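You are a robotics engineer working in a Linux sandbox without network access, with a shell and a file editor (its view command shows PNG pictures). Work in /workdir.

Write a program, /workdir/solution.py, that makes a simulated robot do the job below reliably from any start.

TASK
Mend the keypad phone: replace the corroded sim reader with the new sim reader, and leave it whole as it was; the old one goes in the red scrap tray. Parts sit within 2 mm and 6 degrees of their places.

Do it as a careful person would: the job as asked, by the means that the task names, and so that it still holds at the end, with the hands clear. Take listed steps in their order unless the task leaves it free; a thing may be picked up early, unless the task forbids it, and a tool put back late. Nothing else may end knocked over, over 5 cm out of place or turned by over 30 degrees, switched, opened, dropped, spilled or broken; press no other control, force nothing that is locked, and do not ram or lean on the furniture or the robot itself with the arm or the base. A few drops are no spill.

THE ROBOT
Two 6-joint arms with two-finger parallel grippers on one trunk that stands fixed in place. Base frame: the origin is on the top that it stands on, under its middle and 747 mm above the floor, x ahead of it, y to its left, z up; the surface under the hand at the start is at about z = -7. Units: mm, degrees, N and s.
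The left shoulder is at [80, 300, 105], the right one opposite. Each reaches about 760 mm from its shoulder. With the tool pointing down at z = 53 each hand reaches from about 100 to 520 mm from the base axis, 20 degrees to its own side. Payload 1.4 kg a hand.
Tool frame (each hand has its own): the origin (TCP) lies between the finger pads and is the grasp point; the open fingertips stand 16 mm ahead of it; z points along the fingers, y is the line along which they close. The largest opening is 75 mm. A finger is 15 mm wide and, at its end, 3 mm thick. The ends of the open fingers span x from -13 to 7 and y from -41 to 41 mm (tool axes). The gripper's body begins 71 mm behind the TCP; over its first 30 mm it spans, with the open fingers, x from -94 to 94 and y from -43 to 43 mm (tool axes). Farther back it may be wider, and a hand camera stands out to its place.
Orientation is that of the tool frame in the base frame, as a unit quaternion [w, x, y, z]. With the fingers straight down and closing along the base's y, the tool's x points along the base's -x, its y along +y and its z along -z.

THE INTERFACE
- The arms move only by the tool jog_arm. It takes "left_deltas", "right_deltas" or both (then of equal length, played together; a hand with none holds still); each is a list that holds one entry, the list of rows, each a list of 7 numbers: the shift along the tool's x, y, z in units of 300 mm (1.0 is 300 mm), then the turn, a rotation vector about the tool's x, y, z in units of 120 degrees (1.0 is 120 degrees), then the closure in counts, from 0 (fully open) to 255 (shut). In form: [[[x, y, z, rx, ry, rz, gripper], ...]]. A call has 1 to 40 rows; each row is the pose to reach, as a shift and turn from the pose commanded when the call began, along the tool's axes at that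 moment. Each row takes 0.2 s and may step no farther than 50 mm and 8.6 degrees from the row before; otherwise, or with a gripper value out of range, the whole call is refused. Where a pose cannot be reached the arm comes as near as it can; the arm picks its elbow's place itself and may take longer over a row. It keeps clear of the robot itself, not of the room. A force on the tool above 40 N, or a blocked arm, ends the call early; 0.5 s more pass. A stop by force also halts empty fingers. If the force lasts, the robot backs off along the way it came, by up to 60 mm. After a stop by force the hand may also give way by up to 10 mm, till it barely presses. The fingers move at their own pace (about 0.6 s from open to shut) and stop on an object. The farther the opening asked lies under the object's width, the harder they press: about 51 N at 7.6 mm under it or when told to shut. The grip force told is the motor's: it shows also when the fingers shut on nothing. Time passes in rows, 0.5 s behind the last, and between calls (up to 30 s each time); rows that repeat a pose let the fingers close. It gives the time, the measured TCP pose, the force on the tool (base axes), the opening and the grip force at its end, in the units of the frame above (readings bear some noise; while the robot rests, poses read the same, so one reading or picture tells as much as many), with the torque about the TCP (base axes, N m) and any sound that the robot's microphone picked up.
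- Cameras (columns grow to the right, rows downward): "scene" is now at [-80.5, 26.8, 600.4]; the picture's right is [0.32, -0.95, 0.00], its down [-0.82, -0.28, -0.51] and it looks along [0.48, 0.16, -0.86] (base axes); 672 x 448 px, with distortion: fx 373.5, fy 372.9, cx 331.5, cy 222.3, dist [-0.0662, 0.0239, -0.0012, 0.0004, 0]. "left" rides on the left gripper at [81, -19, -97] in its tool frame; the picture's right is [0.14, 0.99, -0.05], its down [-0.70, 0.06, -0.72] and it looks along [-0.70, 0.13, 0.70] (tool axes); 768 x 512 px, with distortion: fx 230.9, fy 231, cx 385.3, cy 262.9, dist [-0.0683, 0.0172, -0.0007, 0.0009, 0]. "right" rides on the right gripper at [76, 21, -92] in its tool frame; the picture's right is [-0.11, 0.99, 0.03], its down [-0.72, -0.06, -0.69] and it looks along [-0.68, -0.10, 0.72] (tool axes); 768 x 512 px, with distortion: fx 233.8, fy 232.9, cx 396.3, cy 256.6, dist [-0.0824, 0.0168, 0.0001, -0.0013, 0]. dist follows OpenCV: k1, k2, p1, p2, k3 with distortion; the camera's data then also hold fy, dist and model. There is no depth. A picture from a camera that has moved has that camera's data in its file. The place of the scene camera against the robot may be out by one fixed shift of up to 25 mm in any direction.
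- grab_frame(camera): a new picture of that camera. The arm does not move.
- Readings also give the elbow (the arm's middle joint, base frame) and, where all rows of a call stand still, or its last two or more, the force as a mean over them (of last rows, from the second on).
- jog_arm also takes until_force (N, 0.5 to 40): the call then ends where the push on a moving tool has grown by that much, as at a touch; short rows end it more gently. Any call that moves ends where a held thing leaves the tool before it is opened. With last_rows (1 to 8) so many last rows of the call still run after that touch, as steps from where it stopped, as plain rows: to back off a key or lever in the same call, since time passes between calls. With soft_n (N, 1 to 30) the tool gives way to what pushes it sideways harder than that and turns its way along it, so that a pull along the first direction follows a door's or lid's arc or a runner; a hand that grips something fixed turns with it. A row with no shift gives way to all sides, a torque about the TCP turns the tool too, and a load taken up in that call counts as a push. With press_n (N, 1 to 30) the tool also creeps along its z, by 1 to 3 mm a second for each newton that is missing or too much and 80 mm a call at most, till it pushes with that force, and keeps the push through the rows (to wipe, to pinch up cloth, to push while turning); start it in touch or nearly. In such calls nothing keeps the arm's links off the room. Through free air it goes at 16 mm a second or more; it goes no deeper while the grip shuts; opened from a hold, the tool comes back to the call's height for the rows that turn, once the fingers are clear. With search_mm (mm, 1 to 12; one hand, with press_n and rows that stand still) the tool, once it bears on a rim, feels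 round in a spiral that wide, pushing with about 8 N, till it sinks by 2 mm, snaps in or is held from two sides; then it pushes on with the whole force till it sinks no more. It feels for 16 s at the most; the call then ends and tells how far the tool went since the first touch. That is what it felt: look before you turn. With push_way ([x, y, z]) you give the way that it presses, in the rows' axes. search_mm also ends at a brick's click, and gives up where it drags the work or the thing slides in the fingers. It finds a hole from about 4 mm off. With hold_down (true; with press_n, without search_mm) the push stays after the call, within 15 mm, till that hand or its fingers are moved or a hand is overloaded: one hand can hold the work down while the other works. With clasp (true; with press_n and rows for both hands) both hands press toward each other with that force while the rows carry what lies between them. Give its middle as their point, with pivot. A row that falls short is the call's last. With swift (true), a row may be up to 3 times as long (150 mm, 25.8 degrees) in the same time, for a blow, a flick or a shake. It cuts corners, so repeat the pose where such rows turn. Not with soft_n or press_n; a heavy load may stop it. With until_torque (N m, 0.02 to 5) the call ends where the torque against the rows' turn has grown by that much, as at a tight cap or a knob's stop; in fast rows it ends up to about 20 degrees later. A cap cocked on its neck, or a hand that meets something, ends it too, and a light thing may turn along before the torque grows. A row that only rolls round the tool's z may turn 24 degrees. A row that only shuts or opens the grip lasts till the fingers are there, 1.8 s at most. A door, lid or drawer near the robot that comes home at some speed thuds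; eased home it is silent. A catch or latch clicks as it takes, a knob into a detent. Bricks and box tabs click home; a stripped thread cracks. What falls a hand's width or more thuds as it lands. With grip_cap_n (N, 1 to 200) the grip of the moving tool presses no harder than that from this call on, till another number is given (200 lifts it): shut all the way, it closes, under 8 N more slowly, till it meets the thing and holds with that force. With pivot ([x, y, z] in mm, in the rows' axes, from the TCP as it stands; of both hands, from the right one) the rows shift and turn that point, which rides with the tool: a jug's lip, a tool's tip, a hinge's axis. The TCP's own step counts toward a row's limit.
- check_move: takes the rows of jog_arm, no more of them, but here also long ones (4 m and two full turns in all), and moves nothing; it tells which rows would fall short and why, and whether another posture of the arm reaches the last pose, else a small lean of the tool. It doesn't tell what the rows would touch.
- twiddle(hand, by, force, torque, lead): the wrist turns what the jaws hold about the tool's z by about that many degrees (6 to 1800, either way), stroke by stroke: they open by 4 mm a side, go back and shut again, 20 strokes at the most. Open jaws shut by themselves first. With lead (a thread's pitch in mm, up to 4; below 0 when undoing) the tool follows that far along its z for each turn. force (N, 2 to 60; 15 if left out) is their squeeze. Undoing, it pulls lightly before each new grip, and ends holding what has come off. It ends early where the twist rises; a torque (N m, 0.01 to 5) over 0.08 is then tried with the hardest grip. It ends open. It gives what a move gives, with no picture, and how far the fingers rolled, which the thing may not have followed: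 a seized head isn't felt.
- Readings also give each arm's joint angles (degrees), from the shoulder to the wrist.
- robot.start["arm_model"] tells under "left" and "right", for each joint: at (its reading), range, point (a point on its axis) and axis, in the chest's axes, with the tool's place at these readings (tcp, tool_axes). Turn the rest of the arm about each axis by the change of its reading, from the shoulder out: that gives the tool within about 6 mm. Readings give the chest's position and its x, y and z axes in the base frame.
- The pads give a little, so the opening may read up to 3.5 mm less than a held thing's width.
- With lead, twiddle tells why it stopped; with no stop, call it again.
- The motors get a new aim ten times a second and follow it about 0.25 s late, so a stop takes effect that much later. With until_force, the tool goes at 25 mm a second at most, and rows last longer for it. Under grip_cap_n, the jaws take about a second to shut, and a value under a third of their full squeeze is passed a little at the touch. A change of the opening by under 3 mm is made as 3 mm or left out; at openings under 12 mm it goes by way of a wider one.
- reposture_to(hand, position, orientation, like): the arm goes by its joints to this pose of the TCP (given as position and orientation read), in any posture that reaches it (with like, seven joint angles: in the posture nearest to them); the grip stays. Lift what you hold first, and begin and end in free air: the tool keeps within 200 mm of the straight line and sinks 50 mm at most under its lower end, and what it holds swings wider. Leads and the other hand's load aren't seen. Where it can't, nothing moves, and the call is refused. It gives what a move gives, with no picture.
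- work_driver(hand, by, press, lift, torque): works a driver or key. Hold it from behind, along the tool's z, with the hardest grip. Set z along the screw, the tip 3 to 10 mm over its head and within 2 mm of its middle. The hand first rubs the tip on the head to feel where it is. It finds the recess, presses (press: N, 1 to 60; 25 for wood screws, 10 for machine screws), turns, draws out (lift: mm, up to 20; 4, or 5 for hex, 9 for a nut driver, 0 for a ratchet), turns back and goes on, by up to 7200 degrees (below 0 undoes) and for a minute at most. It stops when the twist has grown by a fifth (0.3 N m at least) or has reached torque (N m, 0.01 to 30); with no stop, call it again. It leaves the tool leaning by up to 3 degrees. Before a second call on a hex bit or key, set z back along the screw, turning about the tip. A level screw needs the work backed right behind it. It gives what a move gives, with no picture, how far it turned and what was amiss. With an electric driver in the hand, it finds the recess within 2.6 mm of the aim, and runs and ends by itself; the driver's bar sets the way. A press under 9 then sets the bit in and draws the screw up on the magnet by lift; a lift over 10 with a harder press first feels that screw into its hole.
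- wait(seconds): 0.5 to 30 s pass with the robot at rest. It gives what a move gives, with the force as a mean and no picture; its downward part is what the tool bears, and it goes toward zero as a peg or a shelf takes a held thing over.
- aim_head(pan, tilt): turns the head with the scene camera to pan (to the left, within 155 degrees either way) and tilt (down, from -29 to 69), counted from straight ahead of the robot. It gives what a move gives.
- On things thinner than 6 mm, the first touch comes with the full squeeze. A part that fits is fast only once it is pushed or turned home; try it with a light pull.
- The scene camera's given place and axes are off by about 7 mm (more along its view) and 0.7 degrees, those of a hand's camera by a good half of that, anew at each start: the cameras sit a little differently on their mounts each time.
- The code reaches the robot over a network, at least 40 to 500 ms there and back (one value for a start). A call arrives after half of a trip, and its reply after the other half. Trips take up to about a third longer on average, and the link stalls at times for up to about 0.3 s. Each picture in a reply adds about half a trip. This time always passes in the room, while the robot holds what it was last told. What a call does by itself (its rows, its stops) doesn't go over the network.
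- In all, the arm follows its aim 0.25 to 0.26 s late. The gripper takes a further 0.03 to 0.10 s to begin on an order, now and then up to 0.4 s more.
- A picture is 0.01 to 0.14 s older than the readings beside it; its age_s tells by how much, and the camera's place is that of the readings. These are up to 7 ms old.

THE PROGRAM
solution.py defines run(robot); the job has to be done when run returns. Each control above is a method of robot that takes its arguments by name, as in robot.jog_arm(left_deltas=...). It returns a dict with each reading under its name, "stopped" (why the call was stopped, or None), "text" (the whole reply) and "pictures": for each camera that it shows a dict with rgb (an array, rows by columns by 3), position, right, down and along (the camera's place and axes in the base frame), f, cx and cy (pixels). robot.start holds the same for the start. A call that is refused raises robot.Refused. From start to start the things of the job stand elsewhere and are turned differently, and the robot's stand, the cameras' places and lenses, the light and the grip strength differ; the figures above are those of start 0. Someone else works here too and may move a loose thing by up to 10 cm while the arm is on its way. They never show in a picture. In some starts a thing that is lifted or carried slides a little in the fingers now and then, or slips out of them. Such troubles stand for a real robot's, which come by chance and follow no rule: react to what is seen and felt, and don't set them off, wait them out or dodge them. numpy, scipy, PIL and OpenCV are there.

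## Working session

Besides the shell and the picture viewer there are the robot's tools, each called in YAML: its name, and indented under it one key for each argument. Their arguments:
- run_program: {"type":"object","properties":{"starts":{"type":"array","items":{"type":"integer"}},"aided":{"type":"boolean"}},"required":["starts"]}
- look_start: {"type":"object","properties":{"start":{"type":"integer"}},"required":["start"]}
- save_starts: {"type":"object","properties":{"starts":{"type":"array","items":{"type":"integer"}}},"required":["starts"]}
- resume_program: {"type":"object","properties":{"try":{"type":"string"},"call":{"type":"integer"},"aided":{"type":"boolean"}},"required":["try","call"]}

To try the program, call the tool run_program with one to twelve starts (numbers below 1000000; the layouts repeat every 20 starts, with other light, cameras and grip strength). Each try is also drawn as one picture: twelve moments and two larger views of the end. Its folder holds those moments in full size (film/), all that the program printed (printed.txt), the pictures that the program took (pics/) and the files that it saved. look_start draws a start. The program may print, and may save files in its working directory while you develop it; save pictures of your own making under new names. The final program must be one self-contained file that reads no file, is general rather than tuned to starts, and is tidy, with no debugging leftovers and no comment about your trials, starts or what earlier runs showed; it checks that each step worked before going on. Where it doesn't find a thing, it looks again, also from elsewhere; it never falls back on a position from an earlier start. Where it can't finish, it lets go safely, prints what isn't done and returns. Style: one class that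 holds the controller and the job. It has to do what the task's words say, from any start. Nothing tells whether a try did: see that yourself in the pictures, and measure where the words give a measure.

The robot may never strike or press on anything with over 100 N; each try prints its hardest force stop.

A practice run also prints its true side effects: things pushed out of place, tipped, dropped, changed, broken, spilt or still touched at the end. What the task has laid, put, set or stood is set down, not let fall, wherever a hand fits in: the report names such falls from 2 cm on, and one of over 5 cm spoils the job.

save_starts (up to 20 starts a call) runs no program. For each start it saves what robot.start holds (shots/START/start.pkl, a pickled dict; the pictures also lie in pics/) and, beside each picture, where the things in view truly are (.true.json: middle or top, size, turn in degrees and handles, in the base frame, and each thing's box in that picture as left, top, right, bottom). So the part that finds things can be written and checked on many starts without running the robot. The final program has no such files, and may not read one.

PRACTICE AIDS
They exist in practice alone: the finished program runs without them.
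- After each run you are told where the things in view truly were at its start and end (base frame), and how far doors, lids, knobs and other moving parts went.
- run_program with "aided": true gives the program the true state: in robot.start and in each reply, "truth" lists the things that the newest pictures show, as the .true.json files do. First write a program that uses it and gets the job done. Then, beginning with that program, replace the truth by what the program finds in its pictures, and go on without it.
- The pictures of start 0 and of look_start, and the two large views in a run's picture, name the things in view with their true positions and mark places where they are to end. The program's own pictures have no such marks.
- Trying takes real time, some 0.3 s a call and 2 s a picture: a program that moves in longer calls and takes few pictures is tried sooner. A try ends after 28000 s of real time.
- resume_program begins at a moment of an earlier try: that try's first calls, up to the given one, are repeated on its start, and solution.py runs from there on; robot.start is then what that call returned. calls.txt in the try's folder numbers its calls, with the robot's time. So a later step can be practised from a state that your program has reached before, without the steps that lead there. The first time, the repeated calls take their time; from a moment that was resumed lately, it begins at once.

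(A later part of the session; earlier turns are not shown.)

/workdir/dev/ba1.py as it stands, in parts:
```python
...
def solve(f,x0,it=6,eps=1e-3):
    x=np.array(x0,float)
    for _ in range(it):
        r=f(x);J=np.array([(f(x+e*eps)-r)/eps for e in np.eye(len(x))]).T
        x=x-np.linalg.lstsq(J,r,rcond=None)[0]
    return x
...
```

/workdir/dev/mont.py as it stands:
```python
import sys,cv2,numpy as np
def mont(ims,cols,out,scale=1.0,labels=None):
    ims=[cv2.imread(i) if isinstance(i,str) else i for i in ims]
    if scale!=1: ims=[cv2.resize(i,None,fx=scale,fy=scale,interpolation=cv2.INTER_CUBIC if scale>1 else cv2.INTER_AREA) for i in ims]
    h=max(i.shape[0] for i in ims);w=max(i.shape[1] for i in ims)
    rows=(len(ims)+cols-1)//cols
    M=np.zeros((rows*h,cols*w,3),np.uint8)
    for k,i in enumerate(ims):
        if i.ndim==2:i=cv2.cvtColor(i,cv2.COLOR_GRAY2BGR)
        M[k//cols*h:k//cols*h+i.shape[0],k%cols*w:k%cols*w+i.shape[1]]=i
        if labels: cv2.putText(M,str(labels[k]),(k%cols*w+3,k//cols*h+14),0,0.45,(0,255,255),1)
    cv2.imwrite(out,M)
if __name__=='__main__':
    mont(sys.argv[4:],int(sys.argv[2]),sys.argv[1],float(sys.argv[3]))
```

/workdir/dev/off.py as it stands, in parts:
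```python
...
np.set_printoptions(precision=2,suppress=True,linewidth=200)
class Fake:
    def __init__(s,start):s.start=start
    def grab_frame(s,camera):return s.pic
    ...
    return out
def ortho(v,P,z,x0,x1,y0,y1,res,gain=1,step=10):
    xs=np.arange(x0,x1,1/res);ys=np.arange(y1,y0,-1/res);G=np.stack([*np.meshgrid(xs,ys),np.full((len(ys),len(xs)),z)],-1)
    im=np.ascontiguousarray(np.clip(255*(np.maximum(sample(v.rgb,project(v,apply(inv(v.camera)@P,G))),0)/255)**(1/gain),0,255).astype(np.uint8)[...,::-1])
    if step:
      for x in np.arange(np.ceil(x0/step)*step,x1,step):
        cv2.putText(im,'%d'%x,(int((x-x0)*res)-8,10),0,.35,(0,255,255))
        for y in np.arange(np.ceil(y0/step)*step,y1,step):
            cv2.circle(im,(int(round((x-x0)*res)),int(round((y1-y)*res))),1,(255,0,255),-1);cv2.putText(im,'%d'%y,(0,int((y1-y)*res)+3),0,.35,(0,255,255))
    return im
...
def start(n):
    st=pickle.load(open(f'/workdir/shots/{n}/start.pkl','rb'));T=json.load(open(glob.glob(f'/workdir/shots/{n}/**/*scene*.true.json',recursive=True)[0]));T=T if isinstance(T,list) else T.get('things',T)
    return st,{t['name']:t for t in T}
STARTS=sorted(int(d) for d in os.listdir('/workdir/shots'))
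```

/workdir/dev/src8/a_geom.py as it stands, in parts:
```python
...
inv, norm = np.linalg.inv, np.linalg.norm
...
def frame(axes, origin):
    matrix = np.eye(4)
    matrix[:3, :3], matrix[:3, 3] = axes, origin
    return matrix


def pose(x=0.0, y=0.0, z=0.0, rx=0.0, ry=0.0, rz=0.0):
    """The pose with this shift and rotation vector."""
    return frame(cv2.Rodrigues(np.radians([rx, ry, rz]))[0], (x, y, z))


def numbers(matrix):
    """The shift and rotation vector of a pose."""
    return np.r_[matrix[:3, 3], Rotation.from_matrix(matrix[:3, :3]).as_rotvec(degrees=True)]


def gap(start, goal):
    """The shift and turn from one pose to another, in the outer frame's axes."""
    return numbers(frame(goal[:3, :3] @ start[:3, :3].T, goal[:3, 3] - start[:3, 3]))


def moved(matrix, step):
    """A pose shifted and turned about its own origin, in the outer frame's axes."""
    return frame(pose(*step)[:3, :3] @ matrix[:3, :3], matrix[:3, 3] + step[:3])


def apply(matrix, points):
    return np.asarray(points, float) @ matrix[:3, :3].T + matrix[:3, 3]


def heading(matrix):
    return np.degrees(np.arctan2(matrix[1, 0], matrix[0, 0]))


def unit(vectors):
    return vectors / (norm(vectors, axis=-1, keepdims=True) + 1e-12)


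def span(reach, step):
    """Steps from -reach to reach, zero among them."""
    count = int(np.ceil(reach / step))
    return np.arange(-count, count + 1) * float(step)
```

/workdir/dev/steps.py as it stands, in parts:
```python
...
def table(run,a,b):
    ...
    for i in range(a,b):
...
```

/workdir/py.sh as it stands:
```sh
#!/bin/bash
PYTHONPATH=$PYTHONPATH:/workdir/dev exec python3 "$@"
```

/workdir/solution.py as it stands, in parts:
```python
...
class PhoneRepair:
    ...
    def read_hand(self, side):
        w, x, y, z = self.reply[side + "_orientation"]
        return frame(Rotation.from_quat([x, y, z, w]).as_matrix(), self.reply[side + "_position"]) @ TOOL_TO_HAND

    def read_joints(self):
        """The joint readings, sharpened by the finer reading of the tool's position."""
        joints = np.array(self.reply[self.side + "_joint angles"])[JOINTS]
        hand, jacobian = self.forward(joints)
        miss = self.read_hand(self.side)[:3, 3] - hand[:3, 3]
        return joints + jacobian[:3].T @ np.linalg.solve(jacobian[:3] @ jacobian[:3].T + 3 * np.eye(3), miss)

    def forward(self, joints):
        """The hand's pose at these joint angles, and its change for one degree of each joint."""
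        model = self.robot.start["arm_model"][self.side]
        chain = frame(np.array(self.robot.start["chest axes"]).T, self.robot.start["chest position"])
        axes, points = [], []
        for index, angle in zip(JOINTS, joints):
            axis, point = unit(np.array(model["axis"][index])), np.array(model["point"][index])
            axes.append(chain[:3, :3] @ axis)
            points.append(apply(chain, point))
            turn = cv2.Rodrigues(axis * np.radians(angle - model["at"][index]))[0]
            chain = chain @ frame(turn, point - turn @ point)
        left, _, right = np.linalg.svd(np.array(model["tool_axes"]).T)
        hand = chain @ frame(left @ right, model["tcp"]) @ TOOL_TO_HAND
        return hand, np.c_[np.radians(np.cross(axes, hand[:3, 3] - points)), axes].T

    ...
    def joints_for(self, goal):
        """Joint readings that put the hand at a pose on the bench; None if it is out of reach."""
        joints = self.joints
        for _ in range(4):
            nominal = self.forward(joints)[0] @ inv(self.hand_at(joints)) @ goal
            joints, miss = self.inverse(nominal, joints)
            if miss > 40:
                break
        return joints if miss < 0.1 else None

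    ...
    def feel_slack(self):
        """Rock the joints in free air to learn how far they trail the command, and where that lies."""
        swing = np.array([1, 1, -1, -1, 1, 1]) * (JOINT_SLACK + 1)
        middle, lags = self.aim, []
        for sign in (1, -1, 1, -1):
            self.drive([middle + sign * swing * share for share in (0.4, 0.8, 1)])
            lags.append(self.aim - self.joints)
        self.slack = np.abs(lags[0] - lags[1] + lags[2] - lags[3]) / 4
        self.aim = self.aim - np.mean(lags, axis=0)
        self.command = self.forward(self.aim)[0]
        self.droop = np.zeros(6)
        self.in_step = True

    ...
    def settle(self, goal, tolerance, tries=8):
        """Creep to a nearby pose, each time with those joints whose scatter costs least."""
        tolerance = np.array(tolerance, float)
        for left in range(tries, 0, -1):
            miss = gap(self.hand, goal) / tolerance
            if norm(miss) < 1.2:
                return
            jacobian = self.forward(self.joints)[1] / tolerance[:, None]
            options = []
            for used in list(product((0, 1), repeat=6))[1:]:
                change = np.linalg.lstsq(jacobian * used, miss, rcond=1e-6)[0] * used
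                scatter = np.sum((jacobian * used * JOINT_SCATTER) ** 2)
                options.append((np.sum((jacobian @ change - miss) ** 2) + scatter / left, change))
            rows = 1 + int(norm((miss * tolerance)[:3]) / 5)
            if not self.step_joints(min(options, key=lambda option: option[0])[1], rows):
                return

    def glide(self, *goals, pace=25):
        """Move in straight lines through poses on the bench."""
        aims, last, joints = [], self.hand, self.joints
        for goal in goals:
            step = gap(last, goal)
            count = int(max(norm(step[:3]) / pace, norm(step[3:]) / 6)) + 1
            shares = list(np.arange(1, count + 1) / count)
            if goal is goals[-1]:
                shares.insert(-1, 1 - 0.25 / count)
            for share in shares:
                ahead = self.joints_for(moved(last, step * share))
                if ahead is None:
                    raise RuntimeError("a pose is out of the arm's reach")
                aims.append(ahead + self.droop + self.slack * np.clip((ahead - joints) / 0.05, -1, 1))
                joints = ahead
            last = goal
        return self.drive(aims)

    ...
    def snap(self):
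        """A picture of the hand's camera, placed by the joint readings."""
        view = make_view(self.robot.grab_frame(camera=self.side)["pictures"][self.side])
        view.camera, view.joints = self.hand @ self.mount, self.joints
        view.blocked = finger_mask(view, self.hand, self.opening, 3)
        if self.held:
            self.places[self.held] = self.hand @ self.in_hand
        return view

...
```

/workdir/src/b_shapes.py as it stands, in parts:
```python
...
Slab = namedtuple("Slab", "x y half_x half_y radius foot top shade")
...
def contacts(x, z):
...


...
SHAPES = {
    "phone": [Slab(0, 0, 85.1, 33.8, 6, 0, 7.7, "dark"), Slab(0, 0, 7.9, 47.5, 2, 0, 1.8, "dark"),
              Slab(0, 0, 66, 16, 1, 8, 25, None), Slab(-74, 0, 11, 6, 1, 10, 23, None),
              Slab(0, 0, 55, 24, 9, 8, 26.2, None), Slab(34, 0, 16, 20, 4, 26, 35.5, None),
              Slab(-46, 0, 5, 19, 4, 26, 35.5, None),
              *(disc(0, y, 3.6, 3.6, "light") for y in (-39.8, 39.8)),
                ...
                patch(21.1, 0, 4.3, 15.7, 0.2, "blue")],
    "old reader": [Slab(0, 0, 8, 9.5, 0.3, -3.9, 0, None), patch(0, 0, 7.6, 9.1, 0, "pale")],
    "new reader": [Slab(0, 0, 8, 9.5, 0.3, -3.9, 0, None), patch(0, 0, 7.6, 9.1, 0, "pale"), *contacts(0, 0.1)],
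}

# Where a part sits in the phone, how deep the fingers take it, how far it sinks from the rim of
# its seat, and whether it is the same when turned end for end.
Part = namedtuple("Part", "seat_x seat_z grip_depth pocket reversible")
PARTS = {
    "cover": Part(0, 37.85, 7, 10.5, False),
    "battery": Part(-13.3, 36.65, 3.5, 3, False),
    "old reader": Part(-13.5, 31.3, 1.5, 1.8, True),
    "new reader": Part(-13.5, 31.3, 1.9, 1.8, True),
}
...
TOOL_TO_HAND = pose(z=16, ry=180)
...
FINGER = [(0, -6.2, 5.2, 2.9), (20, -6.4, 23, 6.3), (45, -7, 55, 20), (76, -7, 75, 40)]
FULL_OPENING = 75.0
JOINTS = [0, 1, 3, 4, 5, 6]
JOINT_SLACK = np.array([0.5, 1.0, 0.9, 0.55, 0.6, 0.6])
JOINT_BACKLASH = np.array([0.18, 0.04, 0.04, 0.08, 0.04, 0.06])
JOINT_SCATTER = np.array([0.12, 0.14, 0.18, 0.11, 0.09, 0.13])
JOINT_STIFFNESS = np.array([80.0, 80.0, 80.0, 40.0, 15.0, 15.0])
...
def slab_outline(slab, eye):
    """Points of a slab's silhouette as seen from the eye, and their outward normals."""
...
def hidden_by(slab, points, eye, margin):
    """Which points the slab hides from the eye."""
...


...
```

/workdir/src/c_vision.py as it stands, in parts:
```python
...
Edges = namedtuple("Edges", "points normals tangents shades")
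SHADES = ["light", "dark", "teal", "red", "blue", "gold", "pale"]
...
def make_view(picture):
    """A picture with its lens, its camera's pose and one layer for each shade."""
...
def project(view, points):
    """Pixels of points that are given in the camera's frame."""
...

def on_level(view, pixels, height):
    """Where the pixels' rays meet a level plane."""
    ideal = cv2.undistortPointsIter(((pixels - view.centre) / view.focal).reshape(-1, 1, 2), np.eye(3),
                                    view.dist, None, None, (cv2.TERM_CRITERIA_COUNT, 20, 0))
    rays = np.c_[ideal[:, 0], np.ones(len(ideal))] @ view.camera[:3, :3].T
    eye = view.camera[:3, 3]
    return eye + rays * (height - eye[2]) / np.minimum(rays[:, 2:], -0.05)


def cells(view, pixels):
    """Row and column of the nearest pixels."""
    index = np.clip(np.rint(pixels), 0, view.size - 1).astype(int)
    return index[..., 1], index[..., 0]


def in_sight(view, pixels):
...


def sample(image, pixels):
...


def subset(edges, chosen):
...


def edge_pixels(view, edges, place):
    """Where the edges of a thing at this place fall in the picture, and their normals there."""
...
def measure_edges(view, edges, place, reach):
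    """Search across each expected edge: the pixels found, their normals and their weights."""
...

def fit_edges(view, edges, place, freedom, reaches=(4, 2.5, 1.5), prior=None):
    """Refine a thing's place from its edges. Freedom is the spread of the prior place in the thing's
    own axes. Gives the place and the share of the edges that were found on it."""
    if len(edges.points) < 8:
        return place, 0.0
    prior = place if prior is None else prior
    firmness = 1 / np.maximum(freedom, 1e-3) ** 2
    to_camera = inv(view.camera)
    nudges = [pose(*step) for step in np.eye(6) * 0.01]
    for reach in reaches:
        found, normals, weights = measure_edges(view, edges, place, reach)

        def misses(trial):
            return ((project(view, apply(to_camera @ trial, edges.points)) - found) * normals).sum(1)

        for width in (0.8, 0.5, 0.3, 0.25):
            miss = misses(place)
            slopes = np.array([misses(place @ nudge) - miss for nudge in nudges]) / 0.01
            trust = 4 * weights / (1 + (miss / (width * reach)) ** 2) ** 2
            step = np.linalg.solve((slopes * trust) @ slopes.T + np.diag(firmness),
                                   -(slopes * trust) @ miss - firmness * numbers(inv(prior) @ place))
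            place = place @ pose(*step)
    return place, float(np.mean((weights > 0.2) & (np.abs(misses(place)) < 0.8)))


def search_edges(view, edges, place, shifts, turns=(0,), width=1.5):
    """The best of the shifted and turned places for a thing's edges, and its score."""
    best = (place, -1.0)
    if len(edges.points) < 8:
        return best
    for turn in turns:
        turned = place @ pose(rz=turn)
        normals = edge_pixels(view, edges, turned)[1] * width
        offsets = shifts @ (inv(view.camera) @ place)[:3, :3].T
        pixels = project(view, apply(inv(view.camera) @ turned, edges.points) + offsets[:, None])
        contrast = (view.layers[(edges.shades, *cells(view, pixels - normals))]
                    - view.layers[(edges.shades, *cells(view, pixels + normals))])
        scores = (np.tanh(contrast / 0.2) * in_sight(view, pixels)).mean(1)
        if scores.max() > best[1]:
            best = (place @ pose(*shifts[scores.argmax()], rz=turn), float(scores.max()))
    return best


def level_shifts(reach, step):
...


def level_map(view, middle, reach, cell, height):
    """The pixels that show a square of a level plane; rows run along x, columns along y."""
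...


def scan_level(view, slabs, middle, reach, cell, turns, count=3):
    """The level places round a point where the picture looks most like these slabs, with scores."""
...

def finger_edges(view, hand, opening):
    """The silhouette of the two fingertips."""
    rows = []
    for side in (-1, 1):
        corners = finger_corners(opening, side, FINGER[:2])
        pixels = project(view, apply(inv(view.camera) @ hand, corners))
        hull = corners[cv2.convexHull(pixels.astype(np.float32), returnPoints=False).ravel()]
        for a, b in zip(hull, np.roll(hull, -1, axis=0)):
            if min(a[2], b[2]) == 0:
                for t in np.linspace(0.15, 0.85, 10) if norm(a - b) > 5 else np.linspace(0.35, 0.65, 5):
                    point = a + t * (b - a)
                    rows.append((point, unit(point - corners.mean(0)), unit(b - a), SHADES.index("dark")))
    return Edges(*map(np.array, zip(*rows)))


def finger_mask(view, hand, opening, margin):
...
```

View /workdir/v/a.png

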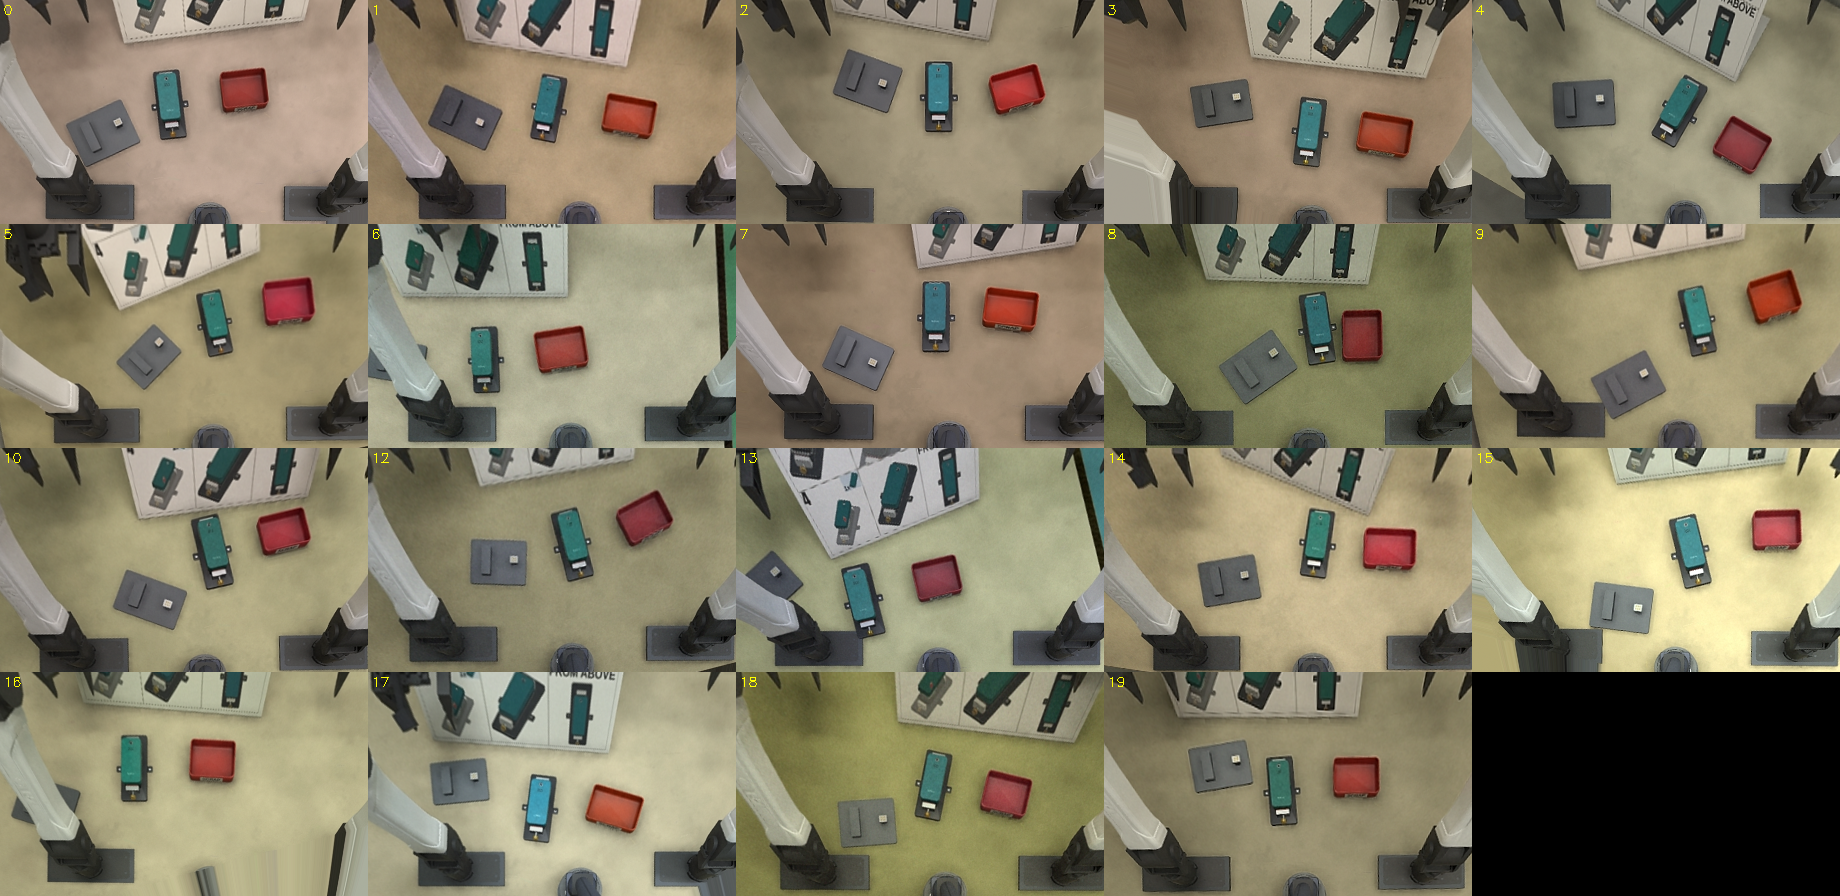

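```bash
cd /workdir && cat > /tmp/a.py <<'E'
from off import *
for n in STARTS:
    st,T=start(n);print(n,st['left_position'],st['right_position'],{k:v for k,v in T['leaflet'].items() if k in('centre','size','yaw','tilt')},st['head pan, tilt'])
print(st['arm_model']['left']['range'])
ims=[]
for n in(13,5):
    st,T=start(n);ims+=[st['pictures'][c]['rgb'][...,::-1].copy() for c in('scene','left')]
mont(ims,2,'v/a.png')
E
./py.sh /tmp/a.py
```

```text
0 [397.2, 293.3, 128.6] [397.4, -294.2, 124.3] {'centre': [589.0, 5.0, 136.0], 'size': [455.0, 209.0, 287.0], 'yaw': -82.0, 'tilt': 0} [18.6, 59.6]
1 [397.9, 293.8, 125.5] [397.5, -294.1, 124.5] {'centre': [527.0, 70.0, 123.0], 'size': [413.0, 189.0, 261.0], 'yaw': -99.0, 'tilt': 0} [-4.3, 61.9]
2 [396.9, 293.7, 117.1] [397.3, -294.3, 124.2] {'centre': [599.0, 82.0, 123.0], 'size': [396.0, 182.0, 250.0], 'yaw': -100.0, 'tilt': 0} [-1.8, 55.1]
3 [397.6, 294.6, 127.0] [386.6, -220.7, 131.9] {'centre': [505.0, -76.0, 134.0], 'size': [443.0, 203.0, 280.0], 'yaw': -96.0, 'tilt': 0} [-19.4, 54.0]
4 [397.0, 293.7, 117.2] [397.9, -293.6, 124.9] {'centre': [534.0, 4.0, 125.0], 'size': [401.0, 184.0, 253.0], 'yaw': -119.0, 'tilt': 0} [-9.6, 66.3]
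5 [305.3, 294.8, 135.3] [397.0, -294.8, 126.1] {'centre': [512.0, 89.0, 116.0], 'size': [391.0, 179.0, 247.0], 'yaw': -68.0, 'tilt': 0} [-1.5, 56.5]
6 [386.4, 219.7, 128.2] [397.5, -294.5, 124.7] {'centre': [477.0, 215.0, 125.0], 'size': [419.0, 192.0, 265.0], 'yaw': -90.0, 'tilt': 0} [13.2, 65.7]
7 [397.0, 294.0, 117.7] [397.7, -294.8, 124.6] {'centre': [562.0, -101.0, 117.0], 'size': [395.0, 181.0, 250.0], 'yaw': -81.0, 'tilt': 0} [-9.3, 67.0]
8 [397.3, 293.2, 116.7] [397.3, -293.7, 125.0] {'centre': [508.0, 50.0, 125.0], 'size': [400.0, 183.0, 252.0], 'yaw': -92.0, 'tilt': 0} [9.0, 57.8]
9 [397.1, 294.5, 117.2] [397.7, -294.2, 124.6] {'centre': [563.0, 68.0, 129.0], 'size': [420.0, 192.0, 265.0], 'yaw': -79.0, 'tilt': 0} [-18.0, 68.2]
10 [398.0, 294.0, 117.3] [397.7, -294.6, 123.9] {'centre': [521.0, -43.0, 129.0], 'size': [427.0, 196.0, 270.0], 'yaw': -83.0, 'tilt': 0} [14.2, 54.1]
12 [397.9, 293.5, 117.4] [397.9, -294.7, 124.4] {'centre': [575.0, 50.0, 114.0], 'size': [391.0, 179.0, 247.0], 'yaw': -80.0, 'tilt': 0} [17.0, 53.1]
13 [292.3, 373.6, 135.3] [398.1, -294.4, 124.5] {'centre': [439.0, 115.0, 122.0], 'size': [399.0, 183.0, 252.0], 'yaw': -68.0, 'tilt': 0} [17.0, 62.0]
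14 [397.2, 294.1, 118.2] [397.5, -293.8, 124.7] {'centre': [576.0, 11.0, 120.0], 'size': [410.0, 188.0, 259.0], 'yaw': -113.0, 'tilt': 0} [-6.3, 53.0]
15 [397.8, 294.1, 120.1] [396.8, -293.9, 125.3] {'centre': [596.0, -44.0, 132.0], 'size': [431.0, 198.0, 272.0], 'yaw': -82.0, 'tilt': 0} [-15.8, 53.7]
16 [398.0, 293.6, 116.7] [397.5, -294.1, 124.4] {'centre': [556.0, 89.0, 140.0], 'size': [450.0, 206.0, 284.0], 'yaw': -94.0, 'tilt': 0} [16.1, 50.0]
17 [305.5, 294.5, 143.7] [397.5, -293.5, 124.5] {'centre': [468.0, 140.0, 134.0], 'size': [444.0, 204.0, 281.0], 'yaw': -95.0, 'tilt': 0} [29.9, 60.2]
18 [397.5, 294.4, 127.1] [396.2, -294.8, 132.0] {'centre': [511.0, -116.0, 133.0], 'size': [446.0, 205.0, 282.0], 'yaw': -96.0, 'tilt': 0} [18.6, 68.4]
19 [398.3, 293.3, 116.9] [397.8, -293.4, 124.3] {'centre': [557.0, 86.0, 135.0], 'size': [454.0, 208.0, 287.0], 'yaw': -90.0, 'tilt': 0} [-3.3, 62.2]
[[-148.0, 173.0], [-88.0, 118.0], [0.0, 0.0], [2.0, 175.0], [-88.0, 88.0], [2.0, 178.0], [-118.0, 118.0]]
```

View /workdir/v/a.png

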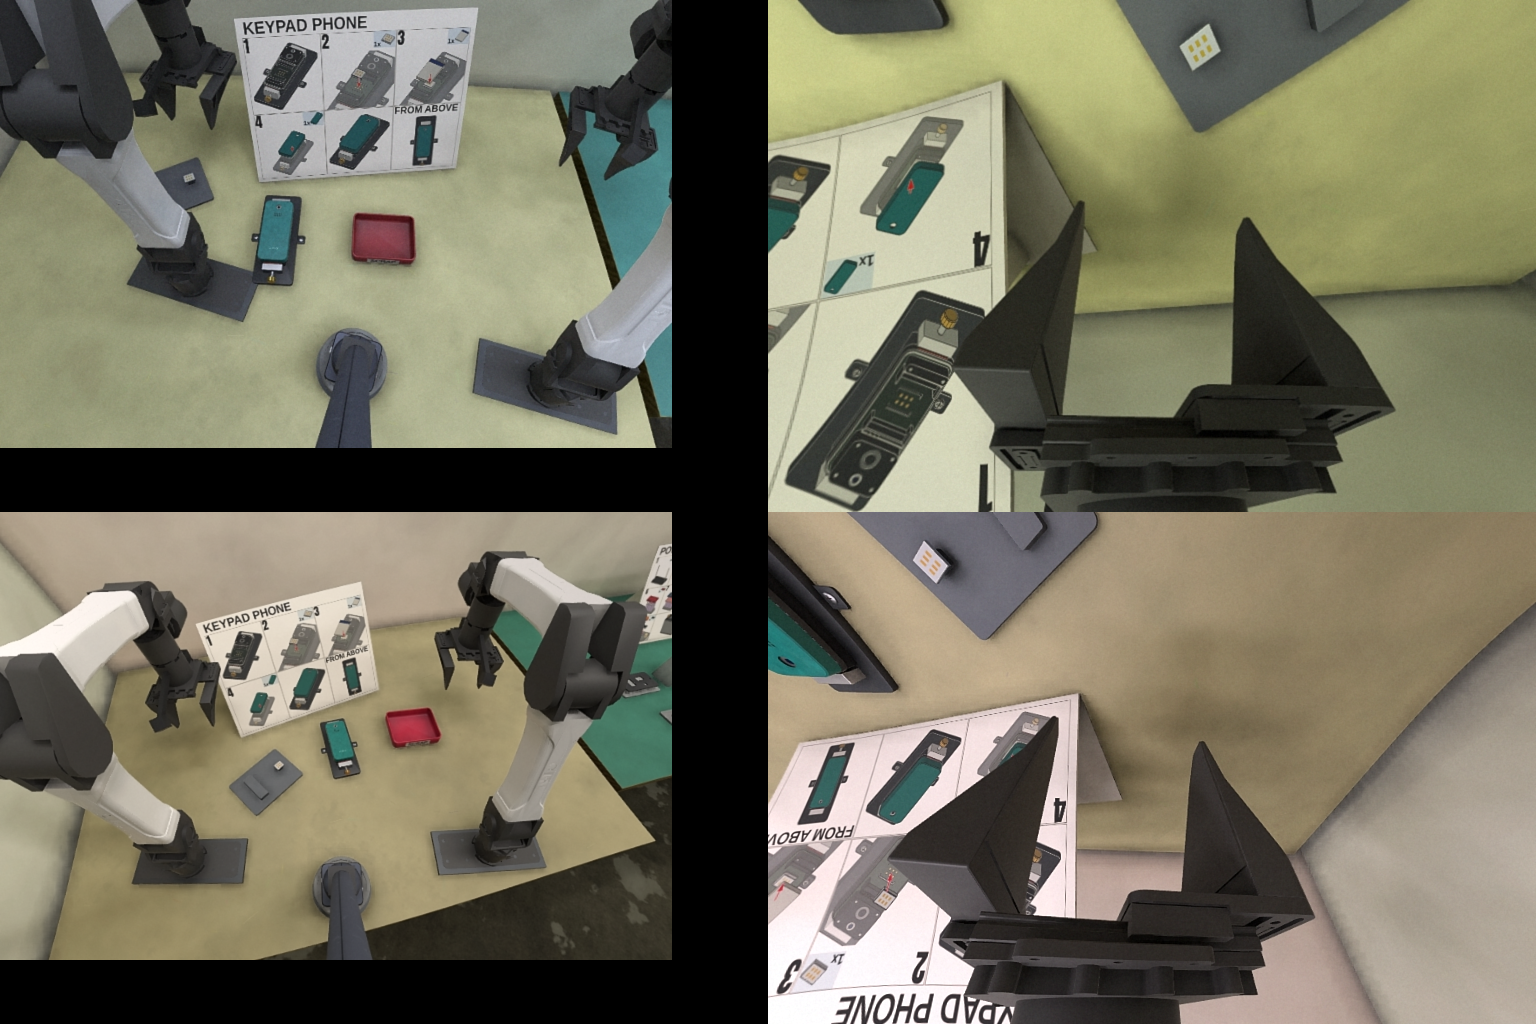

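```bash
cd /workdir && python3 - <<'E'
s=open('/workdir/src/a_geom.py').read()
s=s.replace('''def apply(''','''def raised(matrix, height):
    return pose(z=height) @ matrix


def apply(''').replace('''def unit(''','''def tilt(matrix):
    return np.degrees(np.arccos(np.clip(matrix[2, 2], -1, 1)))


def unit(''')
open('/workdir/src/a_geom.py','w').write(s)

s=open('/workdir/src/b_shapes.py').read()
s=s.replace("FULL_OPENING = 75.0\n","FULL_OPENING = 75.0\nGRIP_FORCE = 30\nCARRY_HEIGHT = 46\n")
open('/workdir/src/b_shapes.py','w').write(s)

s=open('/workdir/src/c_vision.py').read()
a=s.index('def on_level');b=s.index('def cells')
s=s[:a]+s[b:]
a=s.index('def fit_edges');b=s.index('def search_edges')
s=s[:a]+'''def fit_edges(view, edges, place, freedom, reaches=(4, 2.5, 1.5), prior=None):
    """Refine a thing's place from its edges. Freedom is the spread of the prior place in the thing's
    own axes; the edges of each shade may also bleed a little. Gives the place and the share of the
    edges that were found on it."""
    if len(edges.points) < 8:
        return place, 0.0
    prior = place if prior is None else prior
    firmness = 1 / np.r_[freedom, np.full(len(SHADES), 0.2)] ** 2
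    members, bleed = np.eye(len(SHADES))[edges.shades], np.zeros(len(SHADES))
    to_camera = inv(view.camera)
    nudges = [pose(*step) for step in np.eye(6) * 0.01]
    for reach in reaches:
        found, normals, weights = measure_edges(view, edges, place, reach)

        def misses(trial):
            pixels = project(view, apply(to_camera @ trial, edges.points))
            return ((pixels - found) * normals).sum(1) + members @ bleed

        for width in (0.8, 0.5, 0.3, 0.25):
            miss = misses(place)
            slopes = np.vstack([[(misses(place @ nudge) - miss) / 0.01 for nudge in nudges], members.T])
            trust = 22 / reach ** 2 * weights / (1 + (miss / (width * reach)) ** 2) ** 2
            pull = firmness * np.r_[numbers(inv(prior) @ place), bleed]
            step = np.linalg.solve((slopes * trust) @ slopes.T + np.diag(firmness), -(slopes * trust) @ miss - pull)
            place, bleed = place @ pose(*step[:6]), bleed + step[6:]
    return place, float(np.mean((weights > 0.2) & (np.abs(misses(place)) < 0.8)))


'''+s[b:]
s=s.replace('''def finger_edges(''','''def table_colours(view, reach, cell, height):
    """The log colours of a square of the table round the origin, and which cells are in sight."""
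    pixels = level_map(view, (0, 0), reach, cell, height)
    colours = np.log(np.maximum(sample(cv2.GaussianBlur(view.rgb, (0, 0), 0.8), pixels), 0) + 20)
    return cv2.GaussianBlur(colours, (0, 0), 0.7), in_sight(view, pixels)


def table_room(view, reach=600, cell=3):
    """A function that tells how far points lie inside the bare part of the table."""
    colours, seen = table_colours(view, reach, cell, 0)
    smooth = seen & (norm(np.gradient(colours, axis=(0, 1)), axis=0).max(-1) < 0.035)
    _, labels, stats, _ = cv2.connectedComponentsWithStats(smooth.astype(np.uint8), connectivity=4)
    areas = np.r_[0, stats[1:, cv2.CC_STAT_AREA]] * cell ** 2
    tints = colours - colours.mean(-1, keepdims=True)
    near = norm(np.array(np.meshgrid(span(reach, cell), span(reach, cell))), axis=0) < 330
    alike = norm(tints - np.median(tints[smooth & near], axis=0), axis=-1) < 0.07
    room = cell * cv2.distanceTransform(((areas > 20000)[labels] & alike).astype(np.uint8), cv2.DIST_L2, 3)

    def room_at(points):
        index = np.clip(np.rint((points[..., :2] + reach) / cell), 0, len(room) - 1).astype(int)
        return room[index[..., 0], index[..., 1]]

    return room_at


def find_tray(view, reach=450, cell=2):
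    """The place of the red patch that is most like the tray, or None."""
    colours, seen = table_colours(view, reach, cell, 14)
    redness = colours[..., 0] - colours[..., 1]
    mask = (seen & (redness > max(np.median(redness[seen]), 0.1) + 0.25)).astype(np.uint8)
    found = []
    for outline in cv2.findContours(mask, cv2.RETR_EXTERNAL, cv2.CHAIN_APPROX_SIMPLE)[0]:
        (y, x), sides, _ = cv2.minAreaRect(outline)
        short, long = np.sort(sides) * cell
        if 65 < short < 140 and 95 < long < 175:
            found.append((cv2.contourArea(outline) / np.prod(sides), x * cell - reach, y * cell - reach))
    return pose(*max(found)[1:]) if found and max(found)[0] > 0.65 else None


def finger_edges(''')
open('/workdir/src/c_vision.py','w').write(s)
E
cat > src/d_arm.py <<'E'
# ---------------------------------------------------------------- the job

class PhoneRepair:
    """The left arm's controller, what is known of the bench, and the steps of the repair.

    Places are kept in the phone's frame. A step that goes wrong raises RuntimeError.
    """

    def __init__(self, robot):
        self.robot = robot
        self.reply = robot.start
        self.base = np.eye(4)
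        self.scene_base = np.eye(4)
        self.offsets = np.zeros(6)
        self.trim = np.zeros(6)
        self.scale = 1.0
        self.places = {}
        self.held = None
        self.in_hand = np.eye(4)
        self.closure = 0.0
        self.slack = JOINT_SLACK.copy()
        self.droop = np.zeros(6)
        self.play = np.zeros(6)
        self.readings = self.read_joints()
        self.aim = self.readings.copy()
        self.in_step = True
        self.mount = inv(self.read_hand("left")) @ make_view(robot.start["pictures"]["left"]).camera

    # ------------------------------------------------------------ kinematics

    def read_hand(self, side):
        w, x, y, z = self.reply[side + "_orientation"]
        return frame(Rotation.from_quat([x, y, z, w]).as_matrix(), self.reply[side + "_position"]) @ TOOL_TO_HAND

    def read_joints(self):
        """The joint readings, sharpened by the finer reading of the tool's position."""
        joints = np.array(self.reply["left_joint angles"])[JOINTS]
        hand, jacobian = self.forward(joints)
        miss = self.read_hand("left")[:3, 3] - hand[:3, 3]
        return joints + jacobian[:3].T @ np.linalg.solve(jacobian[:3] @ jacobian[:3].T + 3 * np.eye(3), miss)

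    def forward(self, joints):
        """The hand's pose in the base frame at these angles, and its change for a degree of each joint."""
        model = self.robot.start["arm_model"]["left"]
        chain = frame(np.array(self.robot.start["chest axes"]).T, self.robot.start["chest position"])
        axes, points = [], []
        for index, angle in zip(JOINTS, joints):
            axis, point = unit(np.array(model["axis"][index])), np.array(model["point"][index])
            axes.append(chain[:3, :3] @ axis)
            points.append(apply(chain, point))
            turn = cv2.Rodrigues(axis * np.radians(angle - model["at"][index]))[0]
            chain = chain @ frame(turn, point - turn @ point)
        left, _, right = np.linalg.svd(np.array(model["tool_axes"]).T)
        hand = chain @ frame(left @ right, model["tcp"]) @ TOOL_TO_HAND
        return hand, np.c_[np.radians(np.cross(axes, hand[:3, 3] - points)), axes].T

    def hand_at(self, joints):
        """Where the hand truly is at these angles, as far as the pictures have told."""
        return moved(self.base @ self.forward(joints + self.offsets)[0], self.trim)

    def jacobian(self, joints):
        return np.kron(np.eye(2), self.base[:3, :3]) @ self.forward(joints + self.offsets)[1]

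    def joints_for(self, goal, joints=None):
        """Joint angles, clear of their ends, that put the hand at a pose; None if there are none."""
        ends = np.array(self.robot.start["arm_model"]["left"]["range"])[JOINTS] + (3.5, -3.5)
        ends[2, 0] += 15
        joints = self.joints if joints is None else joints
        weights = np.array([1, 1, 1, 3, 3, 3])
        for _ in range(40):
            miss, jacobian = gap(self.hand_at(joints), goal) * weights, self.jacobian(joints) * weights[:, None]
            step = np.linalg.solve(jacobian.T @ jacobian + 0.01 * np.eye(6), jacobian.T @ miss)
            last, joints = joints, np.clip(joints + step / max(1, np.abs(step).max() / 15), *ends.T)
            if np.abs(joints - last).max() < 0.002:
                break
        return joints if norm(miss) < 0.1 else None

    @property
    def joints(self):
        return self.readings + self.play

    @property
    def hand(self):
        return self.hand_at(self.joints)

    @property
    def opening(self):
        return self.reply["left_gripper_width"]

    @property
    def shoulder(self):
        point = self.robot.start["arm_model"]["left"]["point"][0]
        return apply(self.base, np.add(self.robot.start["chest position"], point))

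    # ------------------------------------------------------------ motion

    @staticmethod
    def deltas(start, poses, closure):
        """Rows for the robot that lead from one hand pose through others."""
        steps = (numbers(TOOL_TO_HAND @ inv(start) @ goal @ inv(TOOL_TO_HAND)) for goal in poses)
        return [[[*(step / np.repeat([300, 120], 3)).tolist(), float(closure)] for step in steps]]

    def jog(self, side, start, path, closure, **options):
        """Send a path of hand poses in the base frame. Gives whether it was followed to its end."""
        rows, last = [], start
        for goal in path:
            step = gap(last, goal)
            count = int(max(norm(step[:3]) / 40, norm(step[3:]) / 8)) + 1
            rows += [moved(last, step * (k + 1) / count) for k in range(count)]
            last = goal
        for first in range(0, len(rows), 40):
            batch = rows[first:first + 40]
            self.reply = self.robot.jog_arm(**{side + "_deltas": self.deltas(start, batch, closure)}, **options)
            if self.reply["stopped"] or "out of reach" in self.reply["text"]:
                return False
            start = batch[-1]
        return True

    def drive(self, aims, **options):
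        """Command the left arm through these joint angles. Gives whether the command got to their end."""
        path = [self.forward(aim)[0] for aim in aims]
        done = self.jog("left", self.forward(self.aim)[0], path, self.closure, **options)
        before, self.readings = self.readings, self.read_joints()
        self.play = np.clip(self.play + before - self.readings, -JOINT_BACKLASH, JOINT_BACKLASH)
        self.aim = aims[-1] if done else self.readings + self.droop
        self.in_step = self.in_step and done
        return done

    def feel_slack(self):
        """Rock the joints in free air to learn how far they trail the command, and where that lies."""
        swing = np.array([1, 1, -1, -1, 1, 1]) * (JOINT_SLACK + 1)
        middle, lags = self.aim, []
        for sign in (1, -1, 1, -1):
            self.drive([middle + sign * swing * share for share in (0.4, 0.8, 1, 1, 1)])
            lags.append(self.aim - self.readings)
        self.slack = np.abs(lags[0] - lags[1] + lags[2] - lags[3]) / 4
        self.aim = self.aim - np.mean(lags, axis=0)
        self.droop = np.zeros(6)
        self.in_step = True

    def lead(self, joints, way):
        """The command that brings the joints to these angles, each turning its way or left at ease."""
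        return joints + self.droop + way * (self.slack + JOINT_BACKLASH) - self.play * (1 - np.abs(way))

    def load(self, force):
        """The lead of the command that makes a blocked hand push upward with this force."""
        return np.degrees(np.degrees(self.jacobian(self.joints)[2]) * force / 1000 / JOINT_STIFFNESS)

    def step_joints(self, change):
        """Turn some of the joints by small angles, and learn from how far they get."""
        goal, way = self.joints + change, np.sign(change)
        aim = self.lead(goal, way)
        if self.drive([aim - change / 2] + [aim] * 3 + [aim - way * self.slack] * 2):
            self.droop += np.abs(way) * np.clip(0.35 * (goal - self.joints), -0.15, 0.15)

    def settle(self, goal, tolerance, tries=6):
        """Creep to a nearby pose, each time with those joints whose scatter costs least."""
        for left in range(tries, 0, -1):
            weights = self.weights(tolerance)
            miss, jacobian = weights @ gap(self.hand, goal), weights @ self.jacobian(self.joints)
            if norm(miss) < 1.2:
                return
            options = []
            for used in list(product((0, 1), repeat=6))[1:]:
                change = np.linalg.lstsq(jacobian * used, miss, rcond=1e-6)[0] * used
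                scatter = np.sum((jacobian * used * JOINT_SCATTER) ** 2)
                options.append((np.sum((jacobian @ change - miss) ** 2) + scatter / left, change))
            self.step_joints(min(options, key=lambda option: option[0])[1])

    def arc(self):
        """The hand's move for each millimetre that the shoulder alone raises it."""
        column = self.jacobian(self.joints)[:, 1]
        return column / column[2]

    def weights(self, tolerance):
        """Weighs a miss of the hand; along the shoulder's arc it counts as a miss in height only."""
        shear = np.eye(6)
        shear[:2, 2] = -self.arc()[:2]
        return shear / np.array(tolerance)[:, None]

    def sink(self, expected, most):
        """Lower the hand by the shoulder alone, which keeps it on a known arc, until it rests lightly
        on something. Gives how far it sank."""
        start, height, way = self.joints, self.hand[2, 3], np.eye(6)[1]
        rate = -self.jacobian(start)[2, 1]
        turned = 0.0
        for turn in np.arange(expected / rate + 0.3, most / rate + 1.2, 0.45):
            ramp = np.linspace(turned, turn, int((turn - turned) * rate / 2.5) + 2)[1:]
            self.drive([self.lead(start + way * angle, way) for angle in (*ramp, turn, turn)])
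            turned = turn
            if turn - (self.joints - start)[1] > 0.75:
                break
        return height - self.hand[2, 3]

    def glide(self, *goals):
        """Move in straight lines through poses."""
        aims, last, joints = [], self.hand, self.joints
        for goal in goals:
            step = gap(last, goal)
            count = int(max(norm(step[:3]) / 22, norm(step[3:]) / 5.5)) + 1
            for share in np.r_[np.arange(count) + 0.4, count - 0.2, count] / count:
                ahead = self.joints_for(moved(last, step * share), joints)
                if ahead is None:
                    raise RuntimeError("a pose is out of the arm's reach")
                way = np.clip((ahead - joints) / 0.03, -1, 1)
                aims.append(self.lead(ahead, way))
                joints = ahead
            last = goal
        if not self.drive(aims + [aims[-1]] * 2 + [aims[-1] - way * self.slack]):
            raise RuntimeError(self.reply["stopped"] or "the arm fell short of a pose")

    def route(self, goal):
        """Waypoints that rise, cross over and come down to a pose; None if the arm can't follow them."""
        start, clear = self.hand, CARRY_HEIGHT + self.overhang()
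        up, over = (raised(end, max(clear - end[2, 3], 0)) for end in (start, goal))
        there = self.joints_for(over)
        if there is None:
            return None
        middle = (up[:3, 3] + over[:3, 3]) / 2
        outward = (middle - self.shoulder)[:2]
        way = [up, over, goal]
        if norm(gap(up, over)) > 60:
            middle[:2] += unit(outward) * max(180 - norm(outward), 0)
            way.insert(1, frame(self.hand_at((self.joints + there) / 2)[:3, :3], middle))
        way = [point for last, point in zip([start] + way, way) if norm(gap(last, point)) > 1e-6] or [goal]
        angles = [self.joints]
        for point in way:
            angles.append(self.joints_for(point, angles[-1]))
            if angles[-1] is None:
                return None
        rows = self.deltas(self.forward(self.aim)[0], [self.forward(a)[0] for a in angles[1:]], self.closure)
        return way if "every row is in reach" in self.robot.check_move(left_deltas=rows)["text"] else None

    def travel(self, goals):
        """Go, over everything on the table, to the first of these poses that the arm can reach."""
        if not self.in_step:
            self.rise(70)
            self.feel_slack()
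        for goal in goals:
            way = self.route(goal)
            if way:
                self.glide(*way)
                return True
        return False

    def rise(self, height):
        """Lift the hand to this height, by the shoulder alone if it can't go straight up."""
        lift = height - self.hand[2, 3]
        if lift > 0 and self.joints_for(raised(self.hand, lift)) is not None:
            self.glide(raised(self.hand, lift))
        elif lift > 0:
            self.step_joints(np.eye(6)[1] * lift / self.jacobian(self.joints)[2, 1])

    def set_opening(self, opening):
        """Open or shut the fingers while the joints are at ease."""
        self.closure = np.clip(255 * (1 - opening / FULL_OPENING), 0, 255)
        self.drive([self.readings + self.droop] * 4, grip_cap_n=GRIP_FORCE)

E
cat > src/e_see.py <<'E'
    # ------------------------------------------------------------ seeing

    def slabs(self, name):
        return [Slab(*(np.array(slab[:7]) * self.scale), slab.shade) for slab in SHAPES[name]]

    def body(self, name):
        return self.slabs(name)[0]

    def seat(self, name):
        return pose(PARTS[name].seat_x * self.scale, 0, PARTS[name].seat_z * self.scale)

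    def overhang(self):
        """How far a held part reaches below the fingertips."""
        return max(-self.body(self.held).foot - self.in_hand[2, 3], 0) if self.held else 0

    def edges(self, view, name, place):
        """The edges of a thing at this place that neither it nor a known part hides."""
        eye, slabs, groups = apply(inv(place), view.camera[:3, 3]), self.slabs(name), []
        for slab in slabs:
            if slab.shade:
                points, normals = slab_outline(slab, eye)
                clear = np.ones(len(points), bool)
                for other in slabs:
                    if other is not slab and other.top > other.foot:
                        clear &= ~hidden_by(other, points, eye, 1.0)
                groups.append(subset(Edges(points, normals, np.cross(normals, (0, 0, 1)),
                                           np.full(len(points), SHADES.index(slab.shade))), clear))
        edges = Edges(*map(np.concatenate, zip(*groups)))
        clear = in_sight(view, edge_pixels(view, edges, place)[0])
        for other, where in self.places.items():
            if other != name:
                points, eye = apply(inv(where) @ place, edges.points), apply(inv(where), view.camera[:3, 3])
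                clear &= ~hidden_by(self.body(other), points, eye, 1.5)
        return subset(edges, clear)

    def track(self, view, name, place, freedom, reach=5):
        """Find a thing near where it is expected. Gives its place and the share of its edges found."""
        turns = span(1.5 * freedom[5], 2) if freedom[5] > 1 else (0,)
        shifts = level_shifts(reach, max(reach / 12, 0.7))
        rough = search_edges(view, self.edges(view, name, place), place, shifts, turns)[0]
        return fit_edges(view, self.edges(view, name, rough), rough, freedom, prior=place)

    def scene_view(self):
        view = make_view(self.robot.grab_frame(camera="scene")["pictures"]["scene"])
        view.camera = self.scene_base @ view.camera
        return view

    def snap(self):
        """A picture of the hand's camera, placed by the joint readings."""
        view = make_view(self.robot.grab_frame(camera="left")["pictures"]["left"])
        view.camera = self.hand @ self.mount
        view.blocked = finger_mask(view, self.hand, self.opening, 3)
        return view

    def look(self):
        """Take a picture; learn from it how a held part sits and, near the phone, where the hand is."""
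        view = self.snap()
        if self.held:
            self.check_grip()
            place, share = self.track(view, self.held, self.hand @ self.in_hand, (4, 1, 1, 1, 2, 1))
            if share > 0.5:
                self.in_hand = inv(self.hand) @ place
            self.places[self.held] = self.hand @ self.in_hand
            self.note("held", share, numbers(self.in_hand))  #DEV
        if norm(self.hand[:2, 3]) < 70:
            place, share = self.track(view, "phone", np.eye(4), (3, 3, 3, 0.5, 0.5, 0.5))
            before = self.trim  #DEV
            if share > 0.5:
                self.trim = gap(self.base @ self.forward(self.joints + self.offsets)[0], inv(place) @ self.hand)
                view.camera = self.hand @ self.mount
            self.note("phone", share, self.trim - before)  #DEV
        if self.held:
            self.places[self.held] = self.hand @ self.in_hand
        return view

    def find_phone(self):
        """Find the phone in its vice with the head camera, and make its frame the frame of the job."""
        for pan in (0, 25, -25):
            self.robot.aim_head(pan=pan, tilt=62)
            view = self.scene_view()
            room, found = table_room(view), []
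            points, normals = slab_outline(self.body("phone"), np.zeros(3))
            for score, place in scan_level(view, self.slabs("closed phone"), (300, 0, -5), 450, 3, range(-90, 90, 5)):
                place, share = fit_edges(view, self.edges(view, "closed phone", place), place, (9, 9, 0.1, 0.1, 0.1, 5))
                bare = np.mean(room(apply(place, points + 25 * normals)) > 0)
                self.note("phone?", score, share, bare, numbers(place))  #DEV
                if score > 0.45 and bare > 0.3:
                    found.append((score + bare, place))
            if found:
                self.base = self.scene_base = inv(max(found, key=lambda entry: entry[0])[1])
                return
        raise RuntimeError("the phone was not found")

    def see_fingers(self, view):
        """Find the fingertips in a picture. Gives how the camera sits on the hand, or None."""
        view = SimpleNamespace(**{**vars(view), "blocked": np.zeros_like(view.blocked)})
        sight = unit(self.mount[:3, 3])
        axes = np.array([(0, 1, 0), np.cross(sight, (0, 1, 0)), sight])
        shifts = np.array(list(product(span(12, 0.8), span(12, 0.8), span(15, 3)))) @ axes
        hand = search_edges(view, finger_edges(view, self.hand, self.opening), self.hand, shifts)[0]
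        hand, share = fit_edges(view, finger_edges(view, hand, self.opening), hand, (9, 9, 9, 0.2, 0.1, 0.2))
        self.note("fingers", share, numbers(inv(hand) @ view.camera))  #DEV
        return inv(hand) @ view.camera if share > 0.85 else None

    def calibrate(self):
        """View the phone from several sides to learn the camera's mount, the joints' offsets and the
        phone's true place and size."""
        sightings, mounts = [], []
        for stand in (pose(-10, 0, 105, ry=-14), pose(-35, 40, 75, rz=-25), pose(-35, -35, 72, rz=25),
                      pose(-25, 0, 70, rx=-15), pose(-25, 0, 70, rx=10), pose(-5, 0, 58)):
            if not self.travel([stand, pose(-10, 0, -12) @ stand, pose(20, 0, 0) @ stand]):
                continue
            view = self.snap()
            mount = self.see_fingers(view)
            if mount is not None:
                mounts.append(mount)
                self.mount = mounts[0] @ pose(*np.median([numbers(inv(mounts[0]) @ m) for m in mounts], axis=0))
                view.camera = self.hand @ self.mount
                view.blocked = finger_mask(view, self.hand, self.opening, 3)
            fits = []
            for height in (0,) if sightings else (-12, 0, 12):
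                place = scan_level(view, self.slabs("closed phone"), (0, 0, height), 150, 3, span(12, 3), 1)[0][1]
                for reaches in ((12, 8, 5), (4, 2.5, 1.5)):
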